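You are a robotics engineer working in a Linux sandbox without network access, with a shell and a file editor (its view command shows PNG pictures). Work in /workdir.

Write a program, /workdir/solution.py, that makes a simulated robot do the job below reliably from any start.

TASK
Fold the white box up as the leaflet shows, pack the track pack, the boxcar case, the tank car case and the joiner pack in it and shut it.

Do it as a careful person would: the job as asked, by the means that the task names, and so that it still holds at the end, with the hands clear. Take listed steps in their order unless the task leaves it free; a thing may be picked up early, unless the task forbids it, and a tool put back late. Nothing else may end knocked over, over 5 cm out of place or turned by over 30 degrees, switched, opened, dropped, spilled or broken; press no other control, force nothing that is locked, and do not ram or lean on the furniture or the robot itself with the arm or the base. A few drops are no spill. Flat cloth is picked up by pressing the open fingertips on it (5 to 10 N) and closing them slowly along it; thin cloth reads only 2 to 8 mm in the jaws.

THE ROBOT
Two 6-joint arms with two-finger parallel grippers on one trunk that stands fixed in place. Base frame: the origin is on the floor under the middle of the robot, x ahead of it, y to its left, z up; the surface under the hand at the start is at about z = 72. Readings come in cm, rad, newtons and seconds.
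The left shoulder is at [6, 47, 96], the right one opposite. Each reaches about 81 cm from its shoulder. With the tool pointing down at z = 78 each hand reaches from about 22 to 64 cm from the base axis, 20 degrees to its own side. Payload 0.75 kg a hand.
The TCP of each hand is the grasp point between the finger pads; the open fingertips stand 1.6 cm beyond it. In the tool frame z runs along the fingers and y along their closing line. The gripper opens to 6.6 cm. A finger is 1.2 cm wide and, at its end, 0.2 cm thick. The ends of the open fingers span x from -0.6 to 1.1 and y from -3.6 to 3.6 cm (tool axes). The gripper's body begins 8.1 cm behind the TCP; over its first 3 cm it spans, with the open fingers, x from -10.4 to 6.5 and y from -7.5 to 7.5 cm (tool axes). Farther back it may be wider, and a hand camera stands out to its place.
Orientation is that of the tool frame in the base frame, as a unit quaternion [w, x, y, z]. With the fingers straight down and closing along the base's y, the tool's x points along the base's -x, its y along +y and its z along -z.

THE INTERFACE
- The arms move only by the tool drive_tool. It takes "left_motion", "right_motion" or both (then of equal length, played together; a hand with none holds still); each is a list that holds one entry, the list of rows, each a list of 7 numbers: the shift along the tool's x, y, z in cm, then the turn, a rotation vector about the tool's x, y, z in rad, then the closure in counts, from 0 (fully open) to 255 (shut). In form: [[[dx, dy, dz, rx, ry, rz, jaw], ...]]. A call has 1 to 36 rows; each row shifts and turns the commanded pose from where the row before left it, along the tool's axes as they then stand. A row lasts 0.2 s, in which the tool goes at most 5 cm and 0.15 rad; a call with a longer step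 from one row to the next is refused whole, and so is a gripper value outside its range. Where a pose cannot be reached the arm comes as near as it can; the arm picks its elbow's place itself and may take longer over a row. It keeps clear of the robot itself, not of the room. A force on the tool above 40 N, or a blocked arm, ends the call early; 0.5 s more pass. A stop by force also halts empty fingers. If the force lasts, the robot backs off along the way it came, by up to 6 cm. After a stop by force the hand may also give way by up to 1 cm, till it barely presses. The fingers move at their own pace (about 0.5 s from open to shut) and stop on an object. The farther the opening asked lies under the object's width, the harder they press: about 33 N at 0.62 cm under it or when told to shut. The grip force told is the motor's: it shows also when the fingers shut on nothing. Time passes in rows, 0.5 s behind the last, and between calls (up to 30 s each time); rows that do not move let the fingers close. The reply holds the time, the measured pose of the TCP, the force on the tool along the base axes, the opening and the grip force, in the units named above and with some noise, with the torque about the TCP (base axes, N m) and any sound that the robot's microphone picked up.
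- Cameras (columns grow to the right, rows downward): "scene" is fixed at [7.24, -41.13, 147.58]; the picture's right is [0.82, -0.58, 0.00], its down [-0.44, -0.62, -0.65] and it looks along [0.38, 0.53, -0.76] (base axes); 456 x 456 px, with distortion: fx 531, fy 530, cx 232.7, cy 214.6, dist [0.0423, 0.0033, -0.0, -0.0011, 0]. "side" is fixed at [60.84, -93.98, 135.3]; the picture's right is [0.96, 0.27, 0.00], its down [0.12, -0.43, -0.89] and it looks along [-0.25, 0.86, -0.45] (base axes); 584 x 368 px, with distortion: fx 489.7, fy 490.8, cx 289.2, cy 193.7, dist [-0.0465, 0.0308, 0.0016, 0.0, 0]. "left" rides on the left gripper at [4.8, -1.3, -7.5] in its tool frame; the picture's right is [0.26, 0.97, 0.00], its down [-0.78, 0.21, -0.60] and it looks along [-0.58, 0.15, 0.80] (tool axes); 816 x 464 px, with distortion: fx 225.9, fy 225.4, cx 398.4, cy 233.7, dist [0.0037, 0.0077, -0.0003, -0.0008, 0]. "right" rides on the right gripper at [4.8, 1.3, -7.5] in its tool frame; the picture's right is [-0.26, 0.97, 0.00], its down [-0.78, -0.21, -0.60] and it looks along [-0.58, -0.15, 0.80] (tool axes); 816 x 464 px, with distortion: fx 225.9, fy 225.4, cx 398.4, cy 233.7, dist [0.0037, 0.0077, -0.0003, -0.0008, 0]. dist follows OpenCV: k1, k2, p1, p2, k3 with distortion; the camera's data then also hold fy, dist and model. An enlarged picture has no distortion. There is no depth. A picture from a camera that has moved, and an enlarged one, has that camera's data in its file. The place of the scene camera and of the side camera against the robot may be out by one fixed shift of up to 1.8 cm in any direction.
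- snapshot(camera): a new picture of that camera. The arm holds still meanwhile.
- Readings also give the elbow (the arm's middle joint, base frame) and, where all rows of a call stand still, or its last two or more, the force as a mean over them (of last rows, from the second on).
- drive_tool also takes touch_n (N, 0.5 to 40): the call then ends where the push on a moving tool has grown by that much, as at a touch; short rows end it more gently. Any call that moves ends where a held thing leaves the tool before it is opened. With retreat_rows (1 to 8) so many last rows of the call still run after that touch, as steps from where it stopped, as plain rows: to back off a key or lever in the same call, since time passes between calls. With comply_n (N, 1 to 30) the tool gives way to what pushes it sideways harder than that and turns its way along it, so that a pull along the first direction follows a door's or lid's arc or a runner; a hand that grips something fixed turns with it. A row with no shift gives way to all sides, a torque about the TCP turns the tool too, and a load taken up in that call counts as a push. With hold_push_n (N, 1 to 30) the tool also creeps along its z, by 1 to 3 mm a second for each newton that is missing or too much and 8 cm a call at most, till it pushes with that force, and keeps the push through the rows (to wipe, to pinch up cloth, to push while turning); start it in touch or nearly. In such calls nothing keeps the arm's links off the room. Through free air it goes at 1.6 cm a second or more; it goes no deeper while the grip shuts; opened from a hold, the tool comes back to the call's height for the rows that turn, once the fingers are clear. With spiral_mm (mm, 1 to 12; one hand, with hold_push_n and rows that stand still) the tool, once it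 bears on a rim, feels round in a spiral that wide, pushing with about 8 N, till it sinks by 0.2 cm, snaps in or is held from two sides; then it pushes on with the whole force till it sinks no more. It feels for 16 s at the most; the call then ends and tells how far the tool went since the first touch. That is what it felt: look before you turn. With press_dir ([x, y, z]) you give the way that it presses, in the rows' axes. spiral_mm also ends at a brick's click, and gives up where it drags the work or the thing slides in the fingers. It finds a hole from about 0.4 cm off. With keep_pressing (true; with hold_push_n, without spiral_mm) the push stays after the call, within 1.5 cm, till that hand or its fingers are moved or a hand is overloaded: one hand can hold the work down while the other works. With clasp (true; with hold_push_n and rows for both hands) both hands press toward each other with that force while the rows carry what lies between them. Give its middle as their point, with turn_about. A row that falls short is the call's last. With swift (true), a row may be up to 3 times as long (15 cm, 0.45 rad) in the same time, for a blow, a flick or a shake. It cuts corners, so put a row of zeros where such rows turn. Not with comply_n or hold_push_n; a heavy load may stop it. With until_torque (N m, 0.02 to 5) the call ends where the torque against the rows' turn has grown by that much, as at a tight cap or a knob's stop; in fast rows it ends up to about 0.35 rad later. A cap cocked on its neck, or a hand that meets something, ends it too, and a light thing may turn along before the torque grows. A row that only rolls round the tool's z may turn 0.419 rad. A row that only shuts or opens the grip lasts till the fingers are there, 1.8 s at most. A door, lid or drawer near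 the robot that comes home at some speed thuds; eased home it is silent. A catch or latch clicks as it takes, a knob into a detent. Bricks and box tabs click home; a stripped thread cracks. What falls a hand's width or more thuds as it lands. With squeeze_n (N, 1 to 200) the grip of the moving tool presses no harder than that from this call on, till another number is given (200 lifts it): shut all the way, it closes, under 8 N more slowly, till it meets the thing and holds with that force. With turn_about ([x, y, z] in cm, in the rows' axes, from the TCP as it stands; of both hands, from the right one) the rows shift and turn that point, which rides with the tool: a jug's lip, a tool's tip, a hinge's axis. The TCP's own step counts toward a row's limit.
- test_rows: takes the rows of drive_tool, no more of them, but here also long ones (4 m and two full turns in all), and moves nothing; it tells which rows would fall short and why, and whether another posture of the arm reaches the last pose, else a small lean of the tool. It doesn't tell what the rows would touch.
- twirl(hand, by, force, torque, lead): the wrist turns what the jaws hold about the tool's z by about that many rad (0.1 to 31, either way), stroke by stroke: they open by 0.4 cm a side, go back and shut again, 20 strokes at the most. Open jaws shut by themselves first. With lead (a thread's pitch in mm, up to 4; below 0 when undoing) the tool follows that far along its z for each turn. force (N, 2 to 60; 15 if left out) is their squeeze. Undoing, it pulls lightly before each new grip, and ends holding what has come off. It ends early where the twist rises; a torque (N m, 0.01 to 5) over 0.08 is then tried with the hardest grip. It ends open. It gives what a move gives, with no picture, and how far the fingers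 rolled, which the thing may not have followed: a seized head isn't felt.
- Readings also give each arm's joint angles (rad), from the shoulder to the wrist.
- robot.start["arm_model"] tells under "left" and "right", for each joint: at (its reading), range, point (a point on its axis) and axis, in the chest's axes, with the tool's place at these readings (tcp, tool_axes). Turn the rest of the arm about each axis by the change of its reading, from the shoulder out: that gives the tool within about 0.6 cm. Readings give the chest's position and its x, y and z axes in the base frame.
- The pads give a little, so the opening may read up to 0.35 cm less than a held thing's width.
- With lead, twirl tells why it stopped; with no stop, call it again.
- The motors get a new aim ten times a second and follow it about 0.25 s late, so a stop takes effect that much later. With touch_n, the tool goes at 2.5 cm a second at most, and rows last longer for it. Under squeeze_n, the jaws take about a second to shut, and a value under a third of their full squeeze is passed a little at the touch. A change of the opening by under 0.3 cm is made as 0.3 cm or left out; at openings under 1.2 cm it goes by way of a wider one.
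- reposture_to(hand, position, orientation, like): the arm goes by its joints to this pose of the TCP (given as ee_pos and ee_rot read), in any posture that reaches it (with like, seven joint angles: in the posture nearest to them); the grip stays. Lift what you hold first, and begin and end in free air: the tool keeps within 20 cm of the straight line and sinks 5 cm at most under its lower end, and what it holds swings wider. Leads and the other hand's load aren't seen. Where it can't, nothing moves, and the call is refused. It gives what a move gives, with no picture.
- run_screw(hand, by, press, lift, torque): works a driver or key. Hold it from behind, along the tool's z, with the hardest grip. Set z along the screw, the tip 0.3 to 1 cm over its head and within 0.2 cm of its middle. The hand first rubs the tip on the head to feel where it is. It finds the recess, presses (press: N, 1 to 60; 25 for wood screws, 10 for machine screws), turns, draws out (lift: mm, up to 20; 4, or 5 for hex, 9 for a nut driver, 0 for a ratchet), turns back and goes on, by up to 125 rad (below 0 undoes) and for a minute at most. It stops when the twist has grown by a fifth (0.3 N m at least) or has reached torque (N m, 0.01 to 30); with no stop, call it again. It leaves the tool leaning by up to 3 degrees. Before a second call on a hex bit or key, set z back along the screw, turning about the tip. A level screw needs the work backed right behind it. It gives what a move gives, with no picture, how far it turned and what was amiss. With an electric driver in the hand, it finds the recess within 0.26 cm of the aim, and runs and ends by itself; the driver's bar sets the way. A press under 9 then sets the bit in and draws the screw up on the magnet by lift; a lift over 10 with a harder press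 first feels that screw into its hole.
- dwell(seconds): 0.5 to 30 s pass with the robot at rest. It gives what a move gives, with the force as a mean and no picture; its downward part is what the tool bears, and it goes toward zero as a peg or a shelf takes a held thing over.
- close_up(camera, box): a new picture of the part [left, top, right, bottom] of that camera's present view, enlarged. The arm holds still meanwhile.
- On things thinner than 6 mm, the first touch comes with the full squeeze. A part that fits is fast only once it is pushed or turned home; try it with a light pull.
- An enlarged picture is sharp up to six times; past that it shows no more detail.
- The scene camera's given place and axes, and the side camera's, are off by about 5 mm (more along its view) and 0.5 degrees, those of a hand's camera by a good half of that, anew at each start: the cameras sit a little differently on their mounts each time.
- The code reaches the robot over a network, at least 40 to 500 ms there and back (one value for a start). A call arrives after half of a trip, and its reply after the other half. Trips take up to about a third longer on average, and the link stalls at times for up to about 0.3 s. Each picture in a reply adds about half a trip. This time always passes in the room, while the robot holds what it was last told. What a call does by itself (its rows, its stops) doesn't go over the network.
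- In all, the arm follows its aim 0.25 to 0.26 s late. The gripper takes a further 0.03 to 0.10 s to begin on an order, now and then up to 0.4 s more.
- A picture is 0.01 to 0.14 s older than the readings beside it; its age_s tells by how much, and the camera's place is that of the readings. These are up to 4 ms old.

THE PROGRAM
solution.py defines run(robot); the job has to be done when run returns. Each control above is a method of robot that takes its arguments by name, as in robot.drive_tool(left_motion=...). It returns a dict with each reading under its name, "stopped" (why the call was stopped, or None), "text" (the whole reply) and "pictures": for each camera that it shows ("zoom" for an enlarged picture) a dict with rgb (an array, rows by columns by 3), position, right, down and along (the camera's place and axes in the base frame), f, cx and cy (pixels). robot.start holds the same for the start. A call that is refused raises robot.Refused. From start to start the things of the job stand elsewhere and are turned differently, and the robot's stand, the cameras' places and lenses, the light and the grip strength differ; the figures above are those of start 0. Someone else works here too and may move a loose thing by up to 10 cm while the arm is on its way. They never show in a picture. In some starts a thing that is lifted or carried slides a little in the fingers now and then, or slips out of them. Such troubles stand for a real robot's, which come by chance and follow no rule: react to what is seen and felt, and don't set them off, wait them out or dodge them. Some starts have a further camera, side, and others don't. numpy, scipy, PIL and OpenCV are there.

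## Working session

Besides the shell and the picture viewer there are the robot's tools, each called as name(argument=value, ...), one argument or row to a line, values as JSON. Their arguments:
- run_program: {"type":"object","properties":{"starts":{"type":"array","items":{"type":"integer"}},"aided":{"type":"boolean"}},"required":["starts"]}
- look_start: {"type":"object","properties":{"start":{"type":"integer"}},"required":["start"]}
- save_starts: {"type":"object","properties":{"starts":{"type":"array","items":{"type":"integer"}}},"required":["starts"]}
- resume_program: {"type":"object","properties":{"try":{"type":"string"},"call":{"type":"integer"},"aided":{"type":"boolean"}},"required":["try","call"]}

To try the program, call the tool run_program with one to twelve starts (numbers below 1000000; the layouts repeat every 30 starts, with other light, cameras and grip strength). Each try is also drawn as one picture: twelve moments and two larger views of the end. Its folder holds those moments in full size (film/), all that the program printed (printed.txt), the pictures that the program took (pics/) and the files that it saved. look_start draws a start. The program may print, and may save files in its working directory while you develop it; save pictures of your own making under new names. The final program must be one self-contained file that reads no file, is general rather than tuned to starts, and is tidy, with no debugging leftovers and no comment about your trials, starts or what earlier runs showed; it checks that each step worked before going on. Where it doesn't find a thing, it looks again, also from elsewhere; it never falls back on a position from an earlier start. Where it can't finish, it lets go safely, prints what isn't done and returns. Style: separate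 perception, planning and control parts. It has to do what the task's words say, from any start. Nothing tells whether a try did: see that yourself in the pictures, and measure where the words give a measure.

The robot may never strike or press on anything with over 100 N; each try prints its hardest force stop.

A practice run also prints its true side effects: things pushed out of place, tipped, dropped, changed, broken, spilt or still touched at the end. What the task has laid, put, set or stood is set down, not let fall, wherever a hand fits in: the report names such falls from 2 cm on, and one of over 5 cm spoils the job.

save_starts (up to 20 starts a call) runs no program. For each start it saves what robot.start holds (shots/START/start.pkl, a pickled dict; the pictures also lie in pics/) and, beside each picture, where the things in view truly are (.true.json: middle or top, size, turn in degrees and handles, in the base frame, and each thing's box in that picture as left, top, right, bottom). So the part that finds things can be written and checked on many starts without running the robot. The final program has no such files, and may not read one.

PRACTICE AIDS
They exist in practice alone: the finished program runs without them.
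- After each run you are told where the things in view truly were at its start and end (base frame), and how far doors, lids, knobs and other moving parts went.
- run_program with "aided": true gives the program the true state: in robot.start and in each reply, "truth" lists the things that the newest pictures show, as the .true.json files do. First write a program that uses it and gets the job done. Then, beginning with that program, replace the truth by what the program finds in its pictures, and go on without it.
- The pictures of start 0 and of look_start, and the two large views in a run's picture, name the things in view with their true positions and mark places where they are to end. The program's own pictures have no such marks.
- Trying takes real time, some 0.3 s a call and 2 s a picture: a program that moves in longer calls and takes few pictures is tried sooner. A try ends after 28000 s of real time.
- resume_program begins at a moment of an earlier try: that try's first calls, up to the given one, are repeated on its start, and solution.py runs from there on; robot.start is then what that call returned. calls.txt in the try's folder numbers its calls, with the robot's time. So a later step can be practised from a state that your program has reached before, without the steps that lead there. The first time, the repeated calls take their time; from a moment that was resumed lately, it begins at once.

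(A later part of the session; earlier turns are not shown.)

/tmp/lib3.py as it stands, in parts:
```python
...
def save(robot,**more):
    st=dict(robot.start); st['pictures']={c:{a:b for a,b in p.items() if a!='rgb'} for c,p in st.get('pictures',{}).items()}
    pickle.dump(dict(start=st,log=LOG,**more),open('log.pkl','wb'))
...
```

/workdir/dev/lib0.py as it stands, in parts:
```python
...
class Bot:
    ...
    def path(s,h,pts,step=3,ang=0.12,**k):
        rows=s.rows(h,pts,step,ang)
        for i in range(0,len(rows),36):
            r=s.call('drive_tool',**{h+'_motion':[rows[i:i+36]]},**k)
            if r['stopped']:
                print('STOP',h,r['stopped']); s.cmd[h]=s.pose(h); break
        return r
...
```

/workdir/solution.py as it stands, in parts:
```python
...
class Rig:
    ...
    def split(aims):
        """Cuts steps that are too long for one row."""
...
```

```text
truly, at the start (base frame, cm): white box middle [39.1, 21.7, 72.1], turned -8.0 degrees; track pack middle [46.0, -11.3, 73.5], turned -92.0 degrees; white box inside top [39.1, 21.8, 72.2], turned -8.0 degrees; boxcar case middle [32.0, -10.3, 73.6], turned -91.0 degrees; tank car case middle [39.0, -10.8, 73.6], turned -98.0 degrees; joiner pack middle [53.0, -11.8, 73.6], turned -100.0 degrees; packing board middle [42.5, -11.1, 72.3], turned -94.0 degrees; white box front wall middle [37.6, 10.7, 72.1], turned to -0.0 degrees (shut 90.0, open 0.0); white box wall top middle [37.2, 7.9, 72.1], turned to -0.0 degrees (shut 90.0, open 0.0); white box inner wall middle [36.8, 5.2, 72.1], turned to -0.0 degrees (shut 90.0, open 0.0); white box left side middle [27.5, 23.3, 72.1], turned to 0.0 degrees (shut 90.0, open 0.0); white box left front ear middle [26.0, 12.3, 72.1], turned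 to -0.0 degrees (shut 90.0, open 0.0); white box right side middle [50.7, 20.1, 72.1], turned to 0.0 degrees (shut 90.0, open 0.0); white box right front ear middle [49.1, 9.0, 72.1], turned to -0.0 degrees (shut 90.0, open 0.0); white box back wall middle [40.7, 32.7, 72.1], turned to -0.0 degrees (shut 90.0, open 0.0); white box left back ear middle [29.1, 34.2, 72.1], turned to 0.0 degrees (shut 90.0, open 0.0)
truly, at the end (base frame, cm): white box middle [33.5, 7.0, 72.1], turned -5.0 degrees; track pack middle [28.1, 7.9, 73.1], turned -96.0 degrees; white box inside top [33.5, 7.1, 72.2], turned -5.0 degrees; boxcar case middle [31.6, 5.8, 73.2], turned -99.0 degrees; tank car case middle [37.1, 5.2, 73.2], turned -99.0 degrees; joiner pack middle [37.4, 12.0, 73.2], turned -5.0 degrees; packing board middle [42.5, -11.2, 72.3], turned -94.0 degrees; white box left back ear middle [27.9, 15.7, 74.7], turned to 89.5 degrees (shut 90.0, open 0.0); white box back wall middle [34.2, 15.5, 74.7], turned to 88.3 degrees (shut 90.0, open 0.0); white box wall top middle [32.8, -1.2, 77.3], turned to 88.6 degrees (shut 90.0, open 0.0); white box right back ear middle [40.5, 14.7, 74.7], turned to 89.5 degrees (shut 90.0, open 0.0); white box front wall middle [32.8, -1.5, 74.7], turned to 89.5 degrees (shut 90.0, open 0.0); white box inner wall middle [32.8, -0.9, 74.8], turned to 90.6 degrees (shut 90.0, open 0.0); white box left front ear middle [26.6, -0.7, 74.7], turned to 89.6 degrees (shut 90.0, open 0.0); white box lid flap middle [32.8, -0.6, 74.6], turned to 86.6 degrees (shut 90.0, open 0.0); white box right front ear middle [39.0, -1.7, 74.7], turned to 89.6 degrees (shut 90.0, open 0.0)
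truly, parts that move: white box front wall turns from 90 (shut) to 0 (open) degrees: -0 at the start, -2.6 to 90.5 on the way, 89.5 at the end; white box wall top turns from 90 (shut) to 0 (open) degrees: -0 at the start, -0.3 to 101.9 on the way, 88.6 at the end; white box inner wall turns from 90 (shut) to 0 (open) degrees: -0 at the start, -0 to 97.3 on the way, 90.6 at the end; white box left side turns from 90 (shut) to 0 (open) degrees: 0 at the start, 0 to 147.1 on the way, 89.4 at the end; white box left front ear turns from 90 (shut) to 0 (open) degrees: -0 at the start, -23.6 to 157.6 on the way, 89.6 at the end; white box right side turns from 90 (shut) to 0 (open) degrees: 0 at the start, 0 to 150.4 on the way, 89.4 at the end; white box right front ear turns from 90 (shut) to 0 (open) degrees: -0 at the start, -35.9 to 155.4 on the way, 89.6 at the end; white box back wall turns from 90 (shut) to 0 (open) degrees: -0 at the start, -1.4 to 90.5 on the way, 88.3 at the end
The box is folded, packed and shut.

start 135: the program ran to its end; ended at 2466 s after 965 calls; force stops 0; side effects: none; picture: runs/077_start135/film.png
truly, at the start (base frame, cm): white box middle [36.1, 13.2, 72.1], turned 12.0 degrees; track pack middle [42.5, -18.4, 73.5], turned -91.0 degrees; white box inside top [36.1, 13.4, 72.2], turned 12.0 degrees; boxcar case middle [28.5, -17.6, 73.6], turned -90.0 degrees; tank car case middle [35.5, -18.0, 73.6], turned -97.0 degrees; joiner pack middle [49.5, -18.8, 73.6], turned -99.0 degrees; packing board middle [39.0, -18.2, 72.3], turned -93.0 degrees; white box front wall middle [38.4, 2.4, 72.1], turned to -0.0 degrees (shut 90.0, open 0.0); white box left side middle [24.6, 10.9, 72.1], turned to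 -0.0 degrees (shut 90.0, open 0.0); white box wall top middle [38.9, -0.4, 72.1], turned to -0.0 degrees (shut 90.0, open 0.0); white box left front ear middle [26.9, 0.0, 72.1], turned to -0.0 degrees (shut 90.0, open 0.0); white box back wall middle [33.8, 24.1, 72.1], turned to -0.0 degrees (shut 90.0, open 0.0); white box inner wall middle [39.5, -3.1, 72.1], turned to 0.0 degrees (shut 90.0, open 0.0); white box right side middle [47.6, 15.6, 72.1], turned to -0.0 degrees (shut 90.0, open 0.0); white box left back ear middle [22.4, 21.6, 72.1], turned to 0.0 degrees (shut 90.0, open 0.0); white box right front ear middle [49.8, 4.7, 72.1], turned to -0.0 degrees (shut 90.0, open 0.0)
truly, at the end (base frame, cm): white box middle [41.3, 0.6, 72.1], turned -4.0 degrees; track pack middle [35.9, 0.7, 73.1], turned -94.0 degrees; white box inside top [41.3, 0.7, 72.2], turned -4.0 degrees; boxcar case middle [39.3, -1.0, 73.2], turned -94.0 degrees; tank car case middle [44.9, -1.4, 73.2], turned -98.0 degrees; joiner pack middle [45.0, 5.4, 73.2], turned -6.0 degrees; packing board middle [39.0, -18.2, 72.3], turned -93.0 degrees; white box wall top middle [40.7, -7.6, 77.3], turned to 88.5 degrees (shut 90.0, open 0.0); white box left front ear middle [34.5, -7.2, 74.7], turned to 89.6 degrees (shut 90.0, open 0.0); white box front wall middle [40.7, -7.9, 74.7], turned to 89.5 degrees (shut 90.0, open 0.0); white box inner wall middle [40.7, -7.4, 74.8], turned to 90.7 degrees (shut 90.0, open 0.0); white box lid flap middle [40.7, -7.0, 74.6], turned to 86.1 degrees (shut 90.0, open 0.0); white box right front ear middle [46.9, -8.1, 74.7], turned to 89.6 degrees (shut 90.0, open 0.0); white box left back ear middle [35.5, 9.3, 74.7], turned to 89.5 degrees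 (shut 90.0, open 0.0); white box left side middle [32.2, 1.2, 74.7], turned to 89.6 degrees (shut 90.0, open 0.0); white box left lid wing middle [32.8, 1.4, 75.0], turned to 97.1 degrees (shut 90.0, open 0.0)
truly, parts that move: white box front wall turns from 90 (shut) to 0 (open) degrees: -0 at the start, -5 to 90.5 on the way, 89.5 at the end; white box left side turns from 90 (shut) to 0 (open) degrees: -0 at the start, -0 to 149.3 on the way, 89.6 at the end; white box wall top turns from 90 (shut) to 0 (open) degrees: -0 at the start, -0.3 to 101.6 on the way, 88.5 at the end; white box left front ear turns from 90 (shut) to 0 (open) degrees: -0 at the start, -31.8 to 157.2 on the way, 89.6 at the end; white box back wall turns from 90 (shut) to 0 (open) degrees: -0 at the start, -1.7 to 90.5 on the way, 87.9 at the end; white box inner wall turns from 90 (shut) to 0 (open) degrees: 0 at the start, -0.1 to 104.7 on the way, 90.7 at the end; white box right side turns from 90 (shut) to 0 (open) degrees: -0 at the start, -0 to 149.9 on the way, 89.4 at the end; white box left back ear turns from 90 (shut) to 0 (open) degrees: 0 at the start, -31.7 to 154.6 on the way, 89.5 at the end
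The box is folded, packed and shut.

start 137: the program ran to its end; ended at 2470 s after 1007 calls; force stops 0; side effects: none; picture: runs/077_start137/film.png
truly, at the start (base frame, cm): white box middle [48.5, 27.7, 72.1], turned 4.0 degrees; track pack middle [52.8, -4.8, 73.5], turned 9.0 degrees; white box inside top [48.5, 27.8, 72.2], turned 4.0 degrees; boxcar case middle [54.6, -18.7, 73.6], turned 10.0 degrees; tank car case middle [53.7, -11.7, 73.6], turned 3.0 degrees; joiner pack middle [51.8, 2.2, 73.6], turned 1.0 degrees; white box left front ear middle [37.7, 15.7, 72.1], turned to -0.0 degrees (shut 90.0, open 0.0); white box left side middle [36.8, 26.9, 72.1], turned to -0.0 degrees (shut 90.0, open 0.0); packing board middle [53.2, -8.3, 72.3], turned 7.0 degrees; white box front wall middle [49.3, 16.6, 72.1], turned to -0.0 degrees (shut 90.0, open 0.0); white box wall top middle [49.5, 13.8, 72.1], turned to -0.0 degrees (shut 90.0, open 0.0); white box inner wall middle [49.7, 11.0, 72.1], turned to 0.0 degrees (shut 90.0, open 0.0); white box left back ear middle [36.1, 37.8, 72.1], turned to 0.0 degrees (shut 90.0, open 0.0); white box back wall middle [47.7, 38.7, 72.1], turned to -0.0 degrees (shut 90.0, open 0.0); white box right front ear middle [61.0, 17.4, 72.1], turned to -0.0 degrees (shut 90.0, open 0.0); white box right side middle [60.2, 28.5, 72.1], turned to -0.0 degrees (shut 90.0, open 0.0)
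truly, at the end (base frame, cm): white box middle [34.2, 7.5, 72.1], turned 1.0 degrees; track pack middle [28.8, 7.7, 73.1], turned 89.0 degrees; white box inside top [34.2, 7.7, 72.2], turned 1.0 degrees; boxcar case middle [32.6, 6.7, 73.2], turned 86.0 degrees; tank car case middle [38.1, 6.4, 73.2], turned 85.0 degrees; joiner pack middle [37.6, 12.9, 73.2], turned -179.0 degrees; white box back wall middle [34.1, 16.1, 74.7], turned to 88.6 degrees (shut 90.0, open 0.0); white box left back ear middle [27.8, 15.7, 74.7], turned to 90.7 degrees (shut 90.0, open 0.0); white box right back ear middle [40.5, 15.8, 74.7], turned to 90.7 degrees (shut 90.0, open 0.0); white box wall top middle [34.3, -0.7, 77.3], turned to 88.0 degrees (shut 90.0, open 0.0); white box left front ear middle [28.1, -0.8, 74.7], turned to 89.6 degrees (shut 90.0, open 0.0); white box front wall middle [34.3, -0.9, 74.7], turned to 89.5 degrees (shut 90.0, open 0.0); white box inner wall middle [34.3, -0.4, 74.8], turned to 91.2 degrees (shut 90.0, open 0.0); white box lid flap middle [34.3, -0.1, 74.5], turned to 86.5 degrees (shut 90.0, open 0.0); white box right front ear middle [40.5, -0.6, 74.7], turned to 89.6 degrees (shut 90.0, open 0.0); white box lid middle [34.2, 8.0, 77.0], turned to 93.5 degrees (shut 90.0, open 0.0)
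truly, parts that move: white box left front ear turns from 90 (shut) to 0 (open) degrees: -0 at the start, -22.9 to 156.6 on the way, 89.6 at the end; white box left side turns from 90 (shut) to 0 (open) degrees: -0 at the start, -0 to 147.3 on the way, 89.5 at the end; white box front wall turns from 90 (shut) to 0 (open) degrees: -0 at the start, -2.2 to 90.5 on the way, 89.5 at the end; white box wall top turns from 90 (shut) to 0 (open) degrees: -0 at the start, -0.3 to 102.1 on the way, 88 at the end; white box inner wall turns from 90 (shut) to 0 (open) degrees: 0 at the start, 0 to 107.2 on the way, 91.2 at the end; white box left back ear turns from 90 (shut) to 0 (open) degrees: 0 at the start, -22.9 to 155.9 on the way, 90.7 at the end; white box back wall turns from 90 (shut) to 0 (open) degrees: -0 at the start, -1.4 to 90.5 on the way, 88.6 at the end; white box right front ear turns from 90 (shut) to 0 (open) degrees: -0 at the start, -27.4 to 154.7 on the way, 89.6 at the end
The box is folded, packed and shut.

start 138: the program ran to its end; ended at 2992 s after 1334 calls; force stops 0; side effects: none; picture: runs/077_start138/film.png
truly, at the start (base frame, cm): white box middle [39.0, 25.4, 72.1], turned 4.0 degrees; track pack middle [40.3, -6.0, 73.5], turned -57.0 degrees; white box inside top [39.0, 25.5, 72.2], turned 4.0 degrees; boxcar case middle [28.3, -13.2, 73.6], turned -56.0 degrees; tank car case middle [34.3, -9.6, 73.6], turned -63.0 degrees; joiner pack middle [46.3, -2.4, 73.6], turned -65.0 degrees; white box right back ear middle [50.0, 37.1, 72.1], turned to 0.0 degrees (shut 90.0, open 0.0); packing board middle [37.3, -7.8, 72.3], turned -59.0 degrees; white box back wall middle [38.3, 36.5, 72.1], turned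 to -0.0 degrees (shut 90.0, open 0.0); white box right side middle [50.7, 26.1, 72.1], turned to 0.0 degrees (shut 90.0, open 0.0); white box right lid wing middle [48.4, 48.2, 72.1], turned to 0.0 degrees (shut 90.0, open 0.0); white box lid middle [37.7, 47.2, 72.1], turned to 0.0 degrees (shut 90.0, open 0.0); swap meet box leaflet middle [71.7, 30.3, 85.3], turned -90.0 degrees; white box inner wall middle [40.1, 8.8, 72.1], turned to -0.0 degrees (shut 90.0, open 0.0); white box right front ear middle [51.4, 15.0, 72.1], turned to -0.0 degrees (shut 90.0, open 0.0); white box left back ear middle [26.7, 35.7, 72.1], turned to 0.0 degrees (shut 90.0, open 0.0)
truly, at the end (base frame, cm): white box middle [35.3, 12.0, 72.1], turned 5.0 degrees; track pack middle [29.9, 11.5, 73.1], turned -84.0 degrees; white box inside top [35.3, 12.2, 72.2], turned 5.0 degrees; boxcar case middle [33.8, 9.6, 73.2], turned -82.0 degrees; tank car case middle [39.5, 10.1, 73.2], turned -81.0 degrees; joiner pack middle [37.6, 17.4, 73.2], turned -175.0 degrees; white box back wall middle [34.6, 20.5, 74.7], turned to 88.6 degrees (shut 90.0, open 0.0); white box left back ear middle [28.3, 19.7, 74.7], turned to 90.0 degrees (shut 90.0, open 0.0); white box right back ear middle [40.9, 20.8, 74.7], turned to 90.0 degrees (shut 90.0, open 0.0); packing board middle [37.9, -8.7, 72.3], turned -59.0 degrees; white box lid middle [35.3, 12.5, 77.0], turned to 93.5 degrees (shut 90.0, open 0.0); white box left lid wing middle [26.9, 11.5, 74.9], turned to 99.5 degrees (shut 90.0, open 0.0); white box left side middle [26.2, 11.3, 74.7], turned to 89.5 degrees (shut 90.0, open 0.0); white box right lid wing middle [43.8, 12.9, 74.9], turned to 96.7 degrees (shut 90.0, open 0.0); white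 box right side middle [44.4, 12.8, 74.7], turned to 89.5 degrees (shut 90.0, open 0.0)
truly, parts that move: white box right back ear turns from 90 (shut) to 0 (open) degrees: 0 at the start, -45.5 to 155.5 on the way, 90 at the end; white box back wall turns from 90 (shut) to 0 (open) degrees: -0 at the start, -1.6 to 90.5 on the way, 88.6 at the end; white box right side turns from 90 (shut) to 0 (open) degrees: 0 at the start, 0 to 152.7 on the way, 89.5 at the end; white box right lid wing turns from 90 (shut) to 0 (open) degrees: 0 at the start, -0.1 to 163.7 on the way, 96.7 at the end; white box lid turns from 90 (shut) to 0 (open) degrees: 0 at the start, -1.4 to 93.5 on the way, 93.5 at the end; white box inner wall turns from 90 (shut) to 0 (open) degrees: -0 at the start, -0 to 103.4 on the way, 91.6 at the end; white box right front ear turns from 90 (shut) to 0 (open) degrees: -0 at the start, -45.6 to 155 on the way, 89.6 at the end; white box left back ear turns from 90 (shut) to 0 (open) degrees: 0 at the start, -9.4 to 154.7 on the way, 90 at the end
Trying to make room: the board did not give way
Trying to raise the right side wall: the box does not look as expected
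The box is folded, packed and shut.

start 140: the program ran to its end; ended at 2637 s after 1008 calls; force stops 0; side effects: none; picture: runs/077_start140/film.png
truly, at the start (base frame, cm): white box middle [50.6, 23.8, 72.1], turned 6.0 degrees; track pack middle [49.8, -6.3, 73.5], turned 72.0 degrees; white box inside top [50.6, 24.0, 72.2], turned 6.0 degrees; boxcar case middle [63.0, -11.1, 73.6], turned 73.0 degrees; tank car case middle [56.4, -8.7, 73.6], turned 66.0 degrees; joiner pack middle [43.3, -3.8, 73.6], turned 64.0 degrees; packing board middle [53.1, -7.5, 72.3], turned 70.0 degrees; white box left front ear middle [40.2, 11.5, 72.1], turned to -0.0 degrees (shut 90.0, open 0.0); white box left side middle [39.0, 22.6, 72.1], turned to 0.0 degrees (shut 90.0, open 0.0); white box inner wall middle [52.4, 7.2, 72.1], turned to -0.0 degrees (shut 90.0, open 0.0); white box front wall middle [51.8, 12.8, 72.1], turned to -0.0 degrees (shut 90.0, open 0.0); white box left back ear middle [37.9, 33.6, 72.1], turned to 0.0 degrees (shut 90.0, open 0.0); white box wall top middle [52.1, 10.0, 72.1], turned to -0.0 degrees (shut 90.0, open 0.0); white box back wall middle [49.5, 34.9, 72.1], turned to -0.0 degrees (shut 90.0, open 0.0); white box left lid wing middle [37.6, 44.7, 72.1], turned to 0.0 degrees (shut 90.0, open 0.0); white box right front ear middle [63.4, 14.0, 72.1], turned to -0.0 degrees (shut 90.0, open 0.0)
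truly, at the end (base frame, cm): white box middle [36.0, 11.9, 72.1], turned 10.0 degrees; track pack middle [30.9, 11.2, 73.1], turned 100.0 degrees; white box inside top [35.9, 12.0, 72.2], turned 10.0 degrees; boxcar case middle [34.9, 10.4, 73.2], turned 96.0 degrees; tank car case middle [40.1, 10.9, 73.2], turned 97.0 degrees; joiner pack middle [38.6, 17.7, 73.2], turned -169.0 degrees; white box back wall middle [34.5, 20.3, 74.7], turned to 87.8 degrees (shut 90.0, open 0.0); white box left back ear middle [28.3, 18.9, 74.7], turned to 89.5 degrees (shut 90.0, open 0.0); white box right back ear middle [40.8, 21.1, 74.7], turned to 89.5 degrees (shut 90.0, open 0.0); white box lid middle [35.9, 12.4, 77.0], turned to 94.0 degrees (shut 90.0, open 0.0); white box left lid wing middle [27.5, 10.7, 75.0], turned to 96.3 degrees (shut 90.0, open 0.0); white box right lid wing middle [44.2, 13.5, 75.0], turned to 98.7 degrees (shut 90.0, open 0.0); white box left side middle [27.0, 10.3, 74.7], turned to 89.5 degrees (shut 90.0, open 0.0); packing board middle [52.3, -10.1, 72.3], turned 76.0 degrees; white box right side middle [44.9, 13.4, 74.7], turned to 89.5 degrees (shut 90.0, open 0.0)
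truly, parts that move: white box left front ear turns from 90 (shut) to 0 (open) degrees: -0 at the start, -35.1 to 156.9 on the way, 89.6 at the end; white box left side turns from 90 (shut) to 0 (open) degrees: 0 at the start, 0 to 152.9 on the way, 89.5 at the end; white box inner wall turns from 90 (shut) to 0 (open) degrees: -0 at the start, -0 to 98.1 on the way, 89.9 at the end; white box front wall turns from 90 (shut) to 0 (open) degrees: -0 at the start, -3.9 to 90.5 on the way, 89.5 at the end; white box left back ear turns from 90 (shut) to 0 (open) degrees: 0 at the start, -35.1 to 153.8 on the way, 89.5 at the end; white box wall top turns from 90 (shut) to 0 (open) degrees: -0 at the start, -0.2 to 102.2 on the way, 89.3 at the end; white box back wall turns from 90 (shut) to 0 (open) degrees: -0 at the start, -1.4 to 90.5 on the way, 87.8 at the end; white box left lid wing turns from 90 (shut) to 0 (open) degrees: 0 at the start, 0 to 161.9 on the way, 96.3 at the end
The box is folded, packed and shut.

start 146: the program ran to its end; ended at 2632 s after 1066 calls; force stops 1, the hardest at 44 N; side effects: none; picture: runs/077_start146/film.png
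truly, at the start (base frame, cm): white box middle [40.8, 16.3, 72.1], turned 17.0 degrees; track pack middle [51.2, -24.0, 73.5], turned 107.0 degrees; white box inside top [40.8, 16.4, 72.2], turned 17.0 degrees; boxcar case middle [64.8, -20.4, 73.6], turned 108.0 degrees; tank car case middle [58.0, -22.2, 73.6], turned 101.0 degrees; joiner pack middle [44.4, -25.8, 73.6], turned 99.0 degrees; white box left front ear middle [33.0, 2.2, 72.1], turned to -0.0 degrees (shut 90.0, open 0.0); white box left side middle [29.6, 12.8, 72.1], turned to 0.0 degrees (shut 90.0, open 0.0); white box front wall middle [44.1, 5.7, 72.1], turned to -0.0 degrees (shut 90.0, open 0.0); white box wall top middle [44.9, 3.0, 72.1], turned to -0.0 degrees (shut 90.0, open 0.0); white box inner wall middle [45.7, 0.3, 72.1], turned to 0.0 degrees (shut 90.0, open 0.0); white box left back ear middle [26.4, 23.4, 72.1], turned to 0.0 degrees (shut 90.0, open 0.0); white box right front ear middle [55.3, 9.1, 72.1], turned to -0.0 degrees (shut 90.0, open 0.0); white box back wall middle [37.6, 26.9, 72.1], turned to -0.0 degrees (shut 90.0, open 0.0); white box right side middle [52.0, 19.7, 72.1], turned to -0.0 degrees (shut 90.0, open 0.0); packing board middle [54.6, -23.1, 72.3], turned 105.0 degrees
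truly, at the end (base frame, cm): white box middle [40.9, 1.5, 72.1], turned -12.0 degrees; track pack middle [36.5, 2.9, 73.1], turned 77.0 degrees; white box inside top [40.9, 1.6, 72.2], turned -12.0 degrees; boxcar case middle [41.0, 0.4, 73.2], turned -93.0 degrees; tank car case middle [45.0, -0.8, 73.2], turned 87.0 degrees; joiner pack middle [44.7, 6.5, 73.2], turned -14.0 degrees; white box wall top middle [39.2, -6.6, 77.3], turned to 87.0 degrees (shut 90.0, open 0.0); white box front wall middle [39.1, -6.8, 74.7], turned to 89.5 degrees (shut 90.0, open 0.0); white box left front ear middle [33.1, -5.3, 74.7], turned to 89.6 degrees (shut 90.0, open 0.0); packing board middle [54.6, -23.1, 72.3], turned 105.0 degrees; white box inner wall middle [39.3, -6.3, 74.8], turned to 92.1 degrees (shut 90.0, open 0.0); white box lid flap middle [39.3, -6.0, 74.9], turned to 87.0 degrees (shut 90.0, open 0.0); white box right front ear middle [45.3, -7.9, 74.7], turned to 89.6 degrees (shut 90.0, open 0.0); white box left back ear middle [36.3, 10.8, 74.7], turned to 89.9 degrees (shut 90.0, open 0.0)
truly, parts that move: white box left front ear turns from 90 (shut) to 0 (open) degrees: -0 at the start, -20.2 to 157.4 on the way, 89.6 at the end; white box left side turns from 90 (shut) to 0 (open) degrees: 0 at the start, 0 to 146.3 on the way, 89.4 at the end; white box front wall turns from 90 (shut) to 0 (open) degrees: -0 at the start, -1.3 to 90.5 on the way, 89.5 at the end; white box wall top turns from 90 (shut) to 0 (open) degrees: -0 at the start, -0.3 to 101.8 on the way, 87 at the end; white box inner wall turns from 90 (shut) to 0 (open) degrees: 0 at the start, -0.1 to 107.1 on the way, 92.1 at the end; white box left back ear turns from 90 (shut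) to 0 (open) degrees: 0 at the start, -20.2 to 156.8 on the way, 89.9 at the end; white box right front ear turns from 90 (shut) to 0 (open) degrees: -0 at the start, -18.9 to 155.3 on the way, 89.6 at the end; white box back wall turns from 90 (shut) to 0 (open) degrees: -0 at the start, -1.6 to 90.5 on the way, 87.8 at the end
Trying to pack the box: stopped in row 1 (left hand): the force on the tool passed its limit at 44 N (the readings are from after the stop); the commanded pose is now the measured one
The box is folded, packed and shut.
```

```bash
cd /workdir; cmp solution.py dev/solution_075.py && cmp solution.py runs/077_start146/solution.py && echo same; python3 - <<'EOF'
from PIL import Image, ImageDraw
import glob,os,re
for tag,ns in (('a',[163,143,121,122,123,127]),('b',[129,135,137,138,140,146])):
    o=Image.new('RGB',(3*560,6*318))
    for i,n in enumerate(ns):
        fs=sorted(glob.glob(f'runs/077_start{n}/pics/*.png'),key=lambda f:int(os.path.basename(f).split('_')[0]))
        for j,f in enumerate(fs[-5:-2]):
            im=Image.open(f).convert('RGB').resize((560,318),Image.LANCZOS); ImageDraw.Draw(im).text((4,4),f'{n} {os.path.basename(f)}',fill=(255,255,0)); o.paste(im,(560*j,318*i))
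    o.save(f'pics/end077{tag}.png')
EOF
```

```text
same
```

View /workdir/pics/end077a.png

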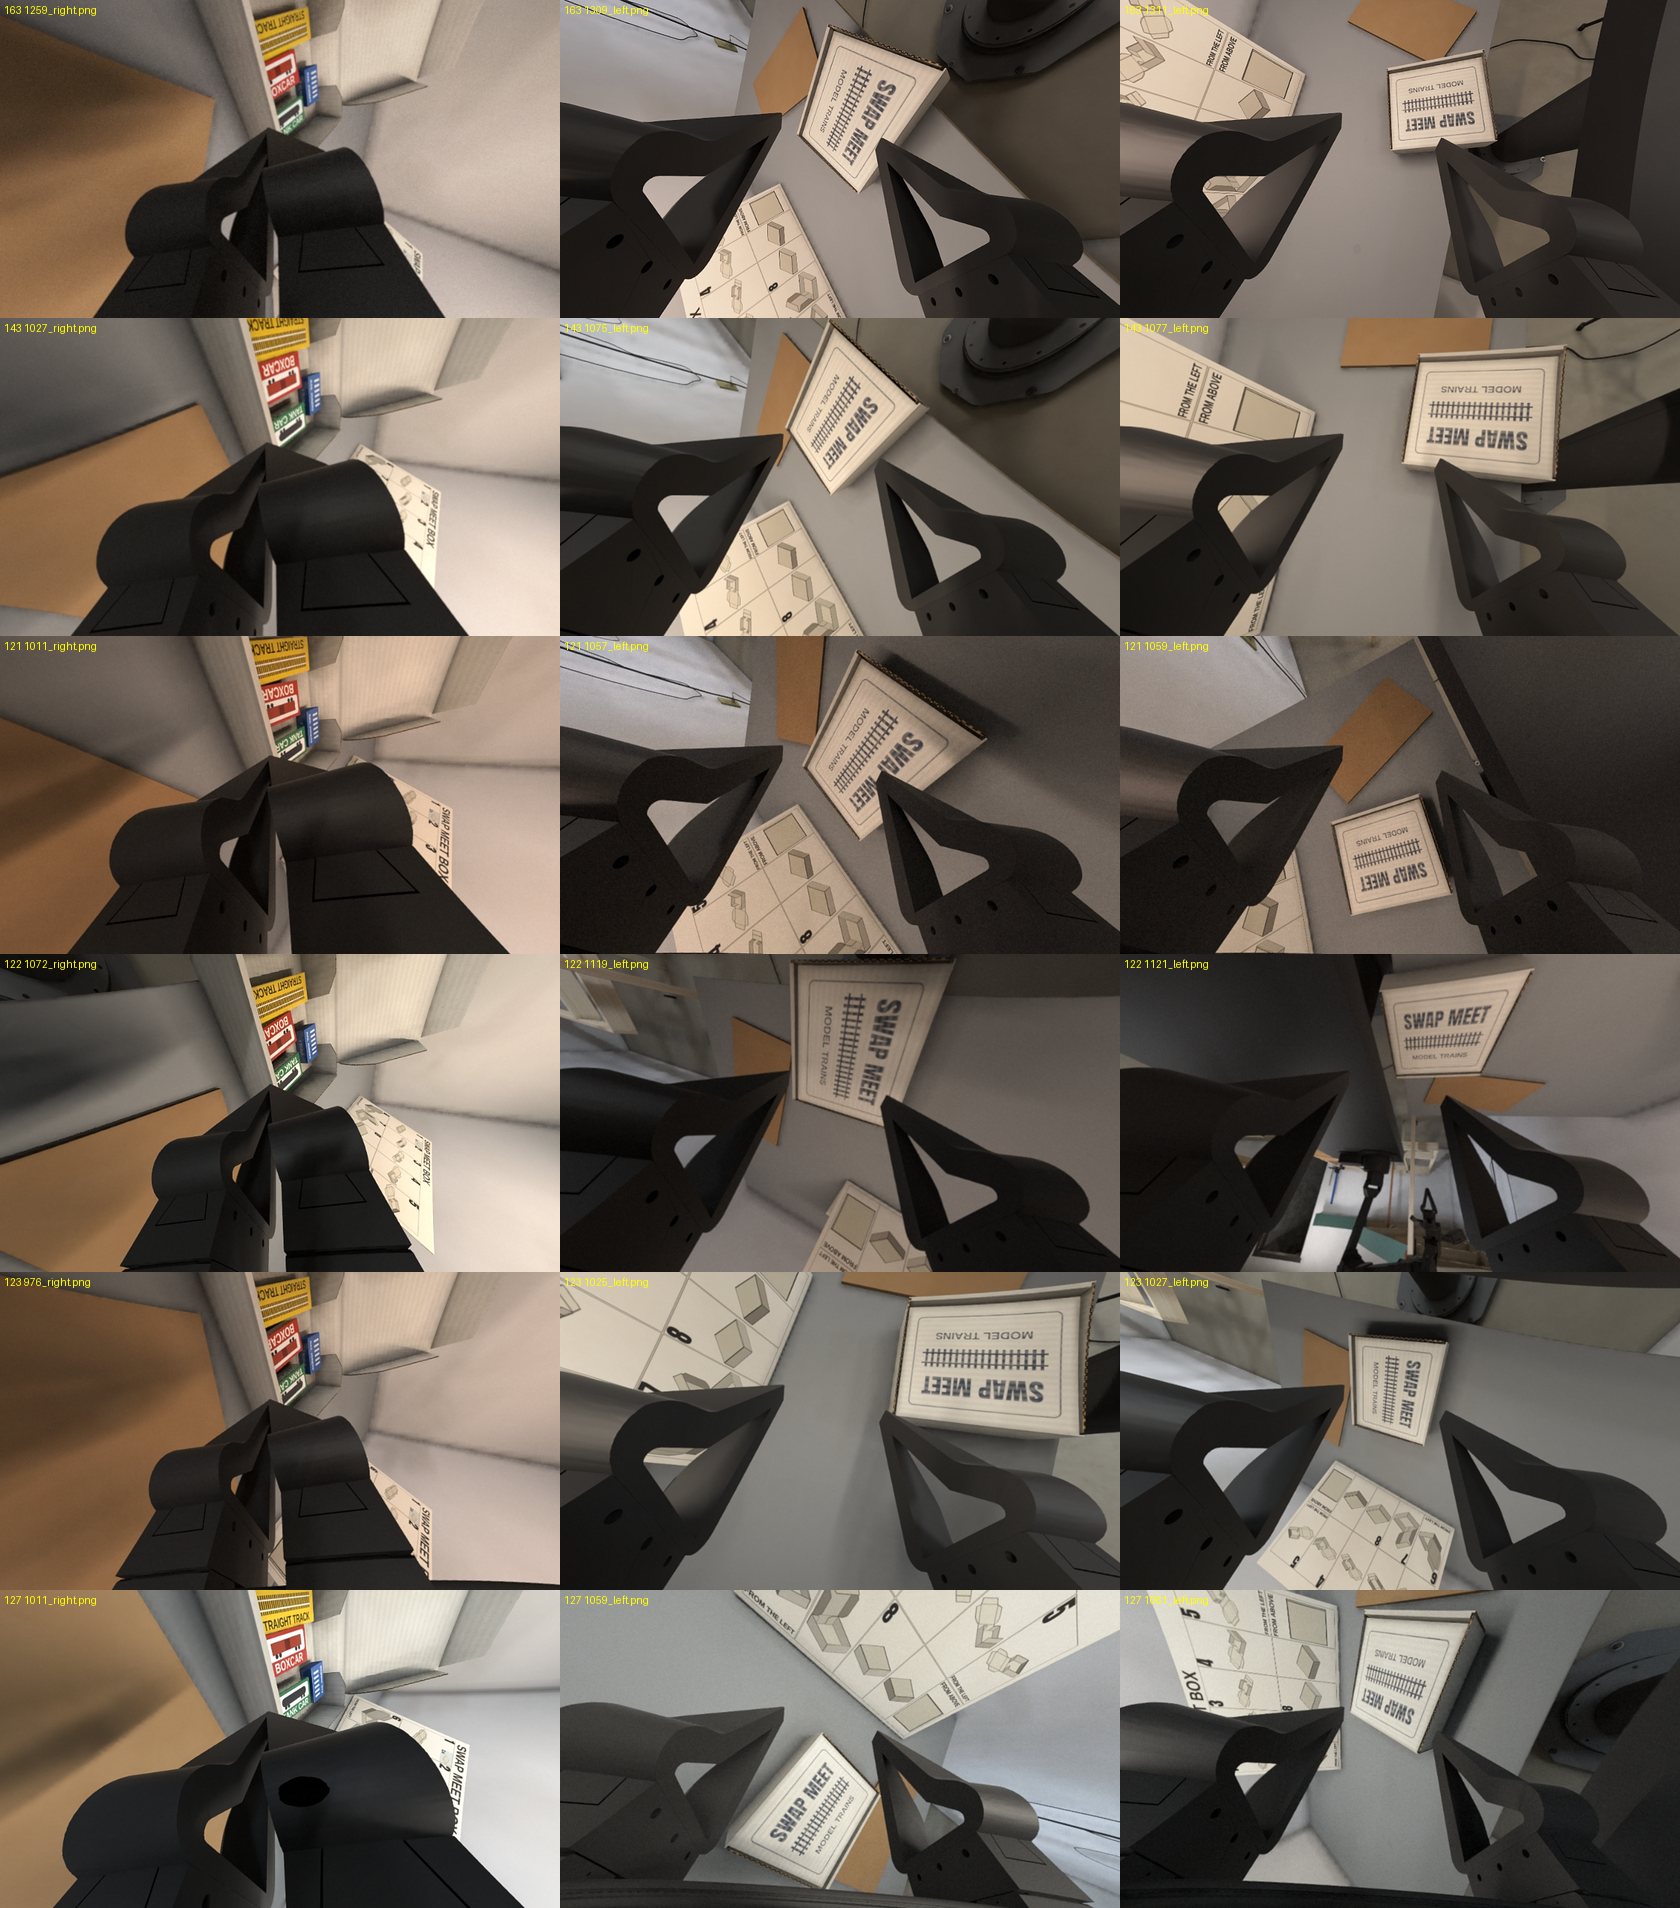

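View /workdir/pics/end077b.png

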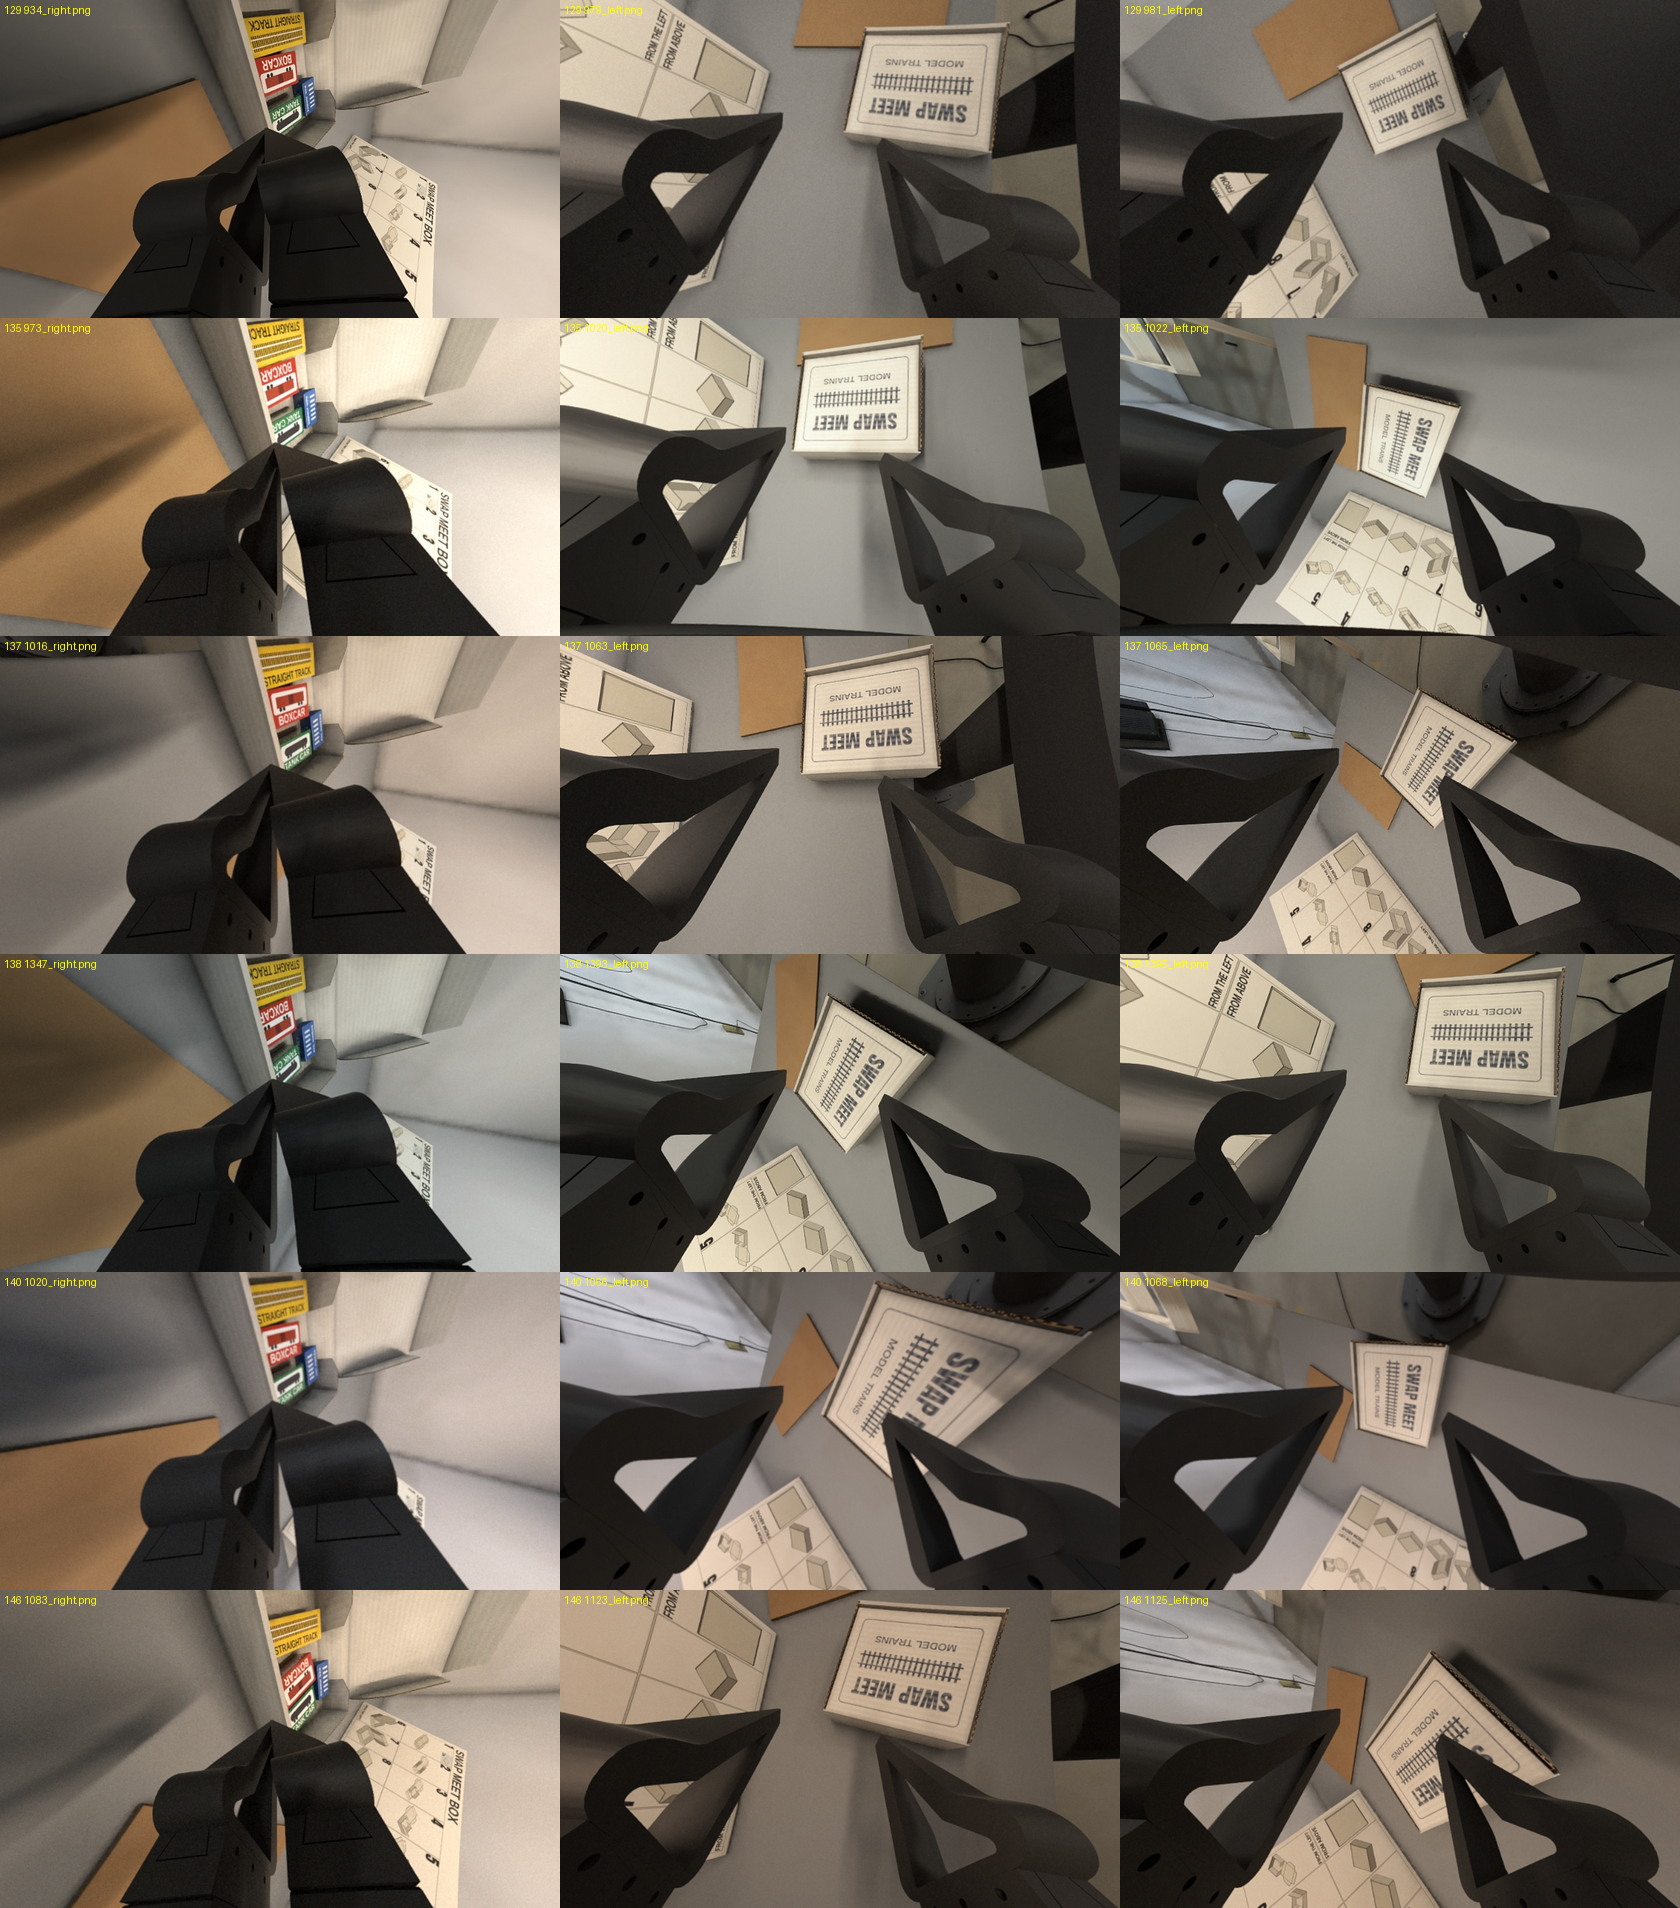

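```bash
cd /workdir; grep -n "^import\|^from" solution.py; grep -n -i "open(\|pickle\|imwrite\|truth\|start [0-9]\|trial\|debug\|todo\|earlier run" solution.py; grep -n "print(" solution.py; grep -n "#" solution.py | grep -v "====" | cut -c1-150; wc -l solution.py; python3 - <<'EOF'
from PIL import Image, ImageDraw
import glob,os
fs=sorted(glob.glob('runs/077_start146/pics/*.png'),key=lambda f:int(os.path.basename(f).split('_')[0]))
o=Image.new('RGB',(8*230,7*131))
for i,f in enumerate(fs[-61:-5]):
    im=Image.open(f).convert('RGB').resize((230,131),Image.LANCZOS); ImageDraw.Draw(im).text((2,2),os.path.basename(f)[:-4],fill=(255,0,255)); o.paste(im,(230*(i%8),131*(i//8)))
o.save('pics/t.png')
EOF
```

```text
8:import collections
9:import contextlib
10:import copy
11:import functools
12:import itertools
13:import re
15:import cv2
16:import numpy as np
17:from scipy import ndimage
18:from scipy.spatial.transform import Rotation
1156:def footprint(pack, box):
1175:    return np.abs(np.subtract(footprint(pack, box), planned(name))).sum()
1185:        others, gaps = [footprint(pack, box) for pack in packed.values()], [np.full(len(tries), EASY)]
2421:            amiss = leeway(*footprint(packed[name], self.box)) < (0.7 if self.room.unpacked() else 0.0)
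2537:                print(f'Trying to {name}: {trouble}')
2553:    print('Not done: ' + ', '.join(undone) if undone else 'The box is folded, packed and shut.')
21:# Geometry
157:# The blank: u runs across it, v toward the lid. Each panel: its parent, a point on its crease, the way from the
158:# crease out over the panel, and its outline.
233:# Perception
806:# Planning
814:# The creases of the box as it stands open.
816:# Where the packs are meant to lie in the box: u, v and turn.
1545:# Control
1758:# The job
2553 solution.py
```

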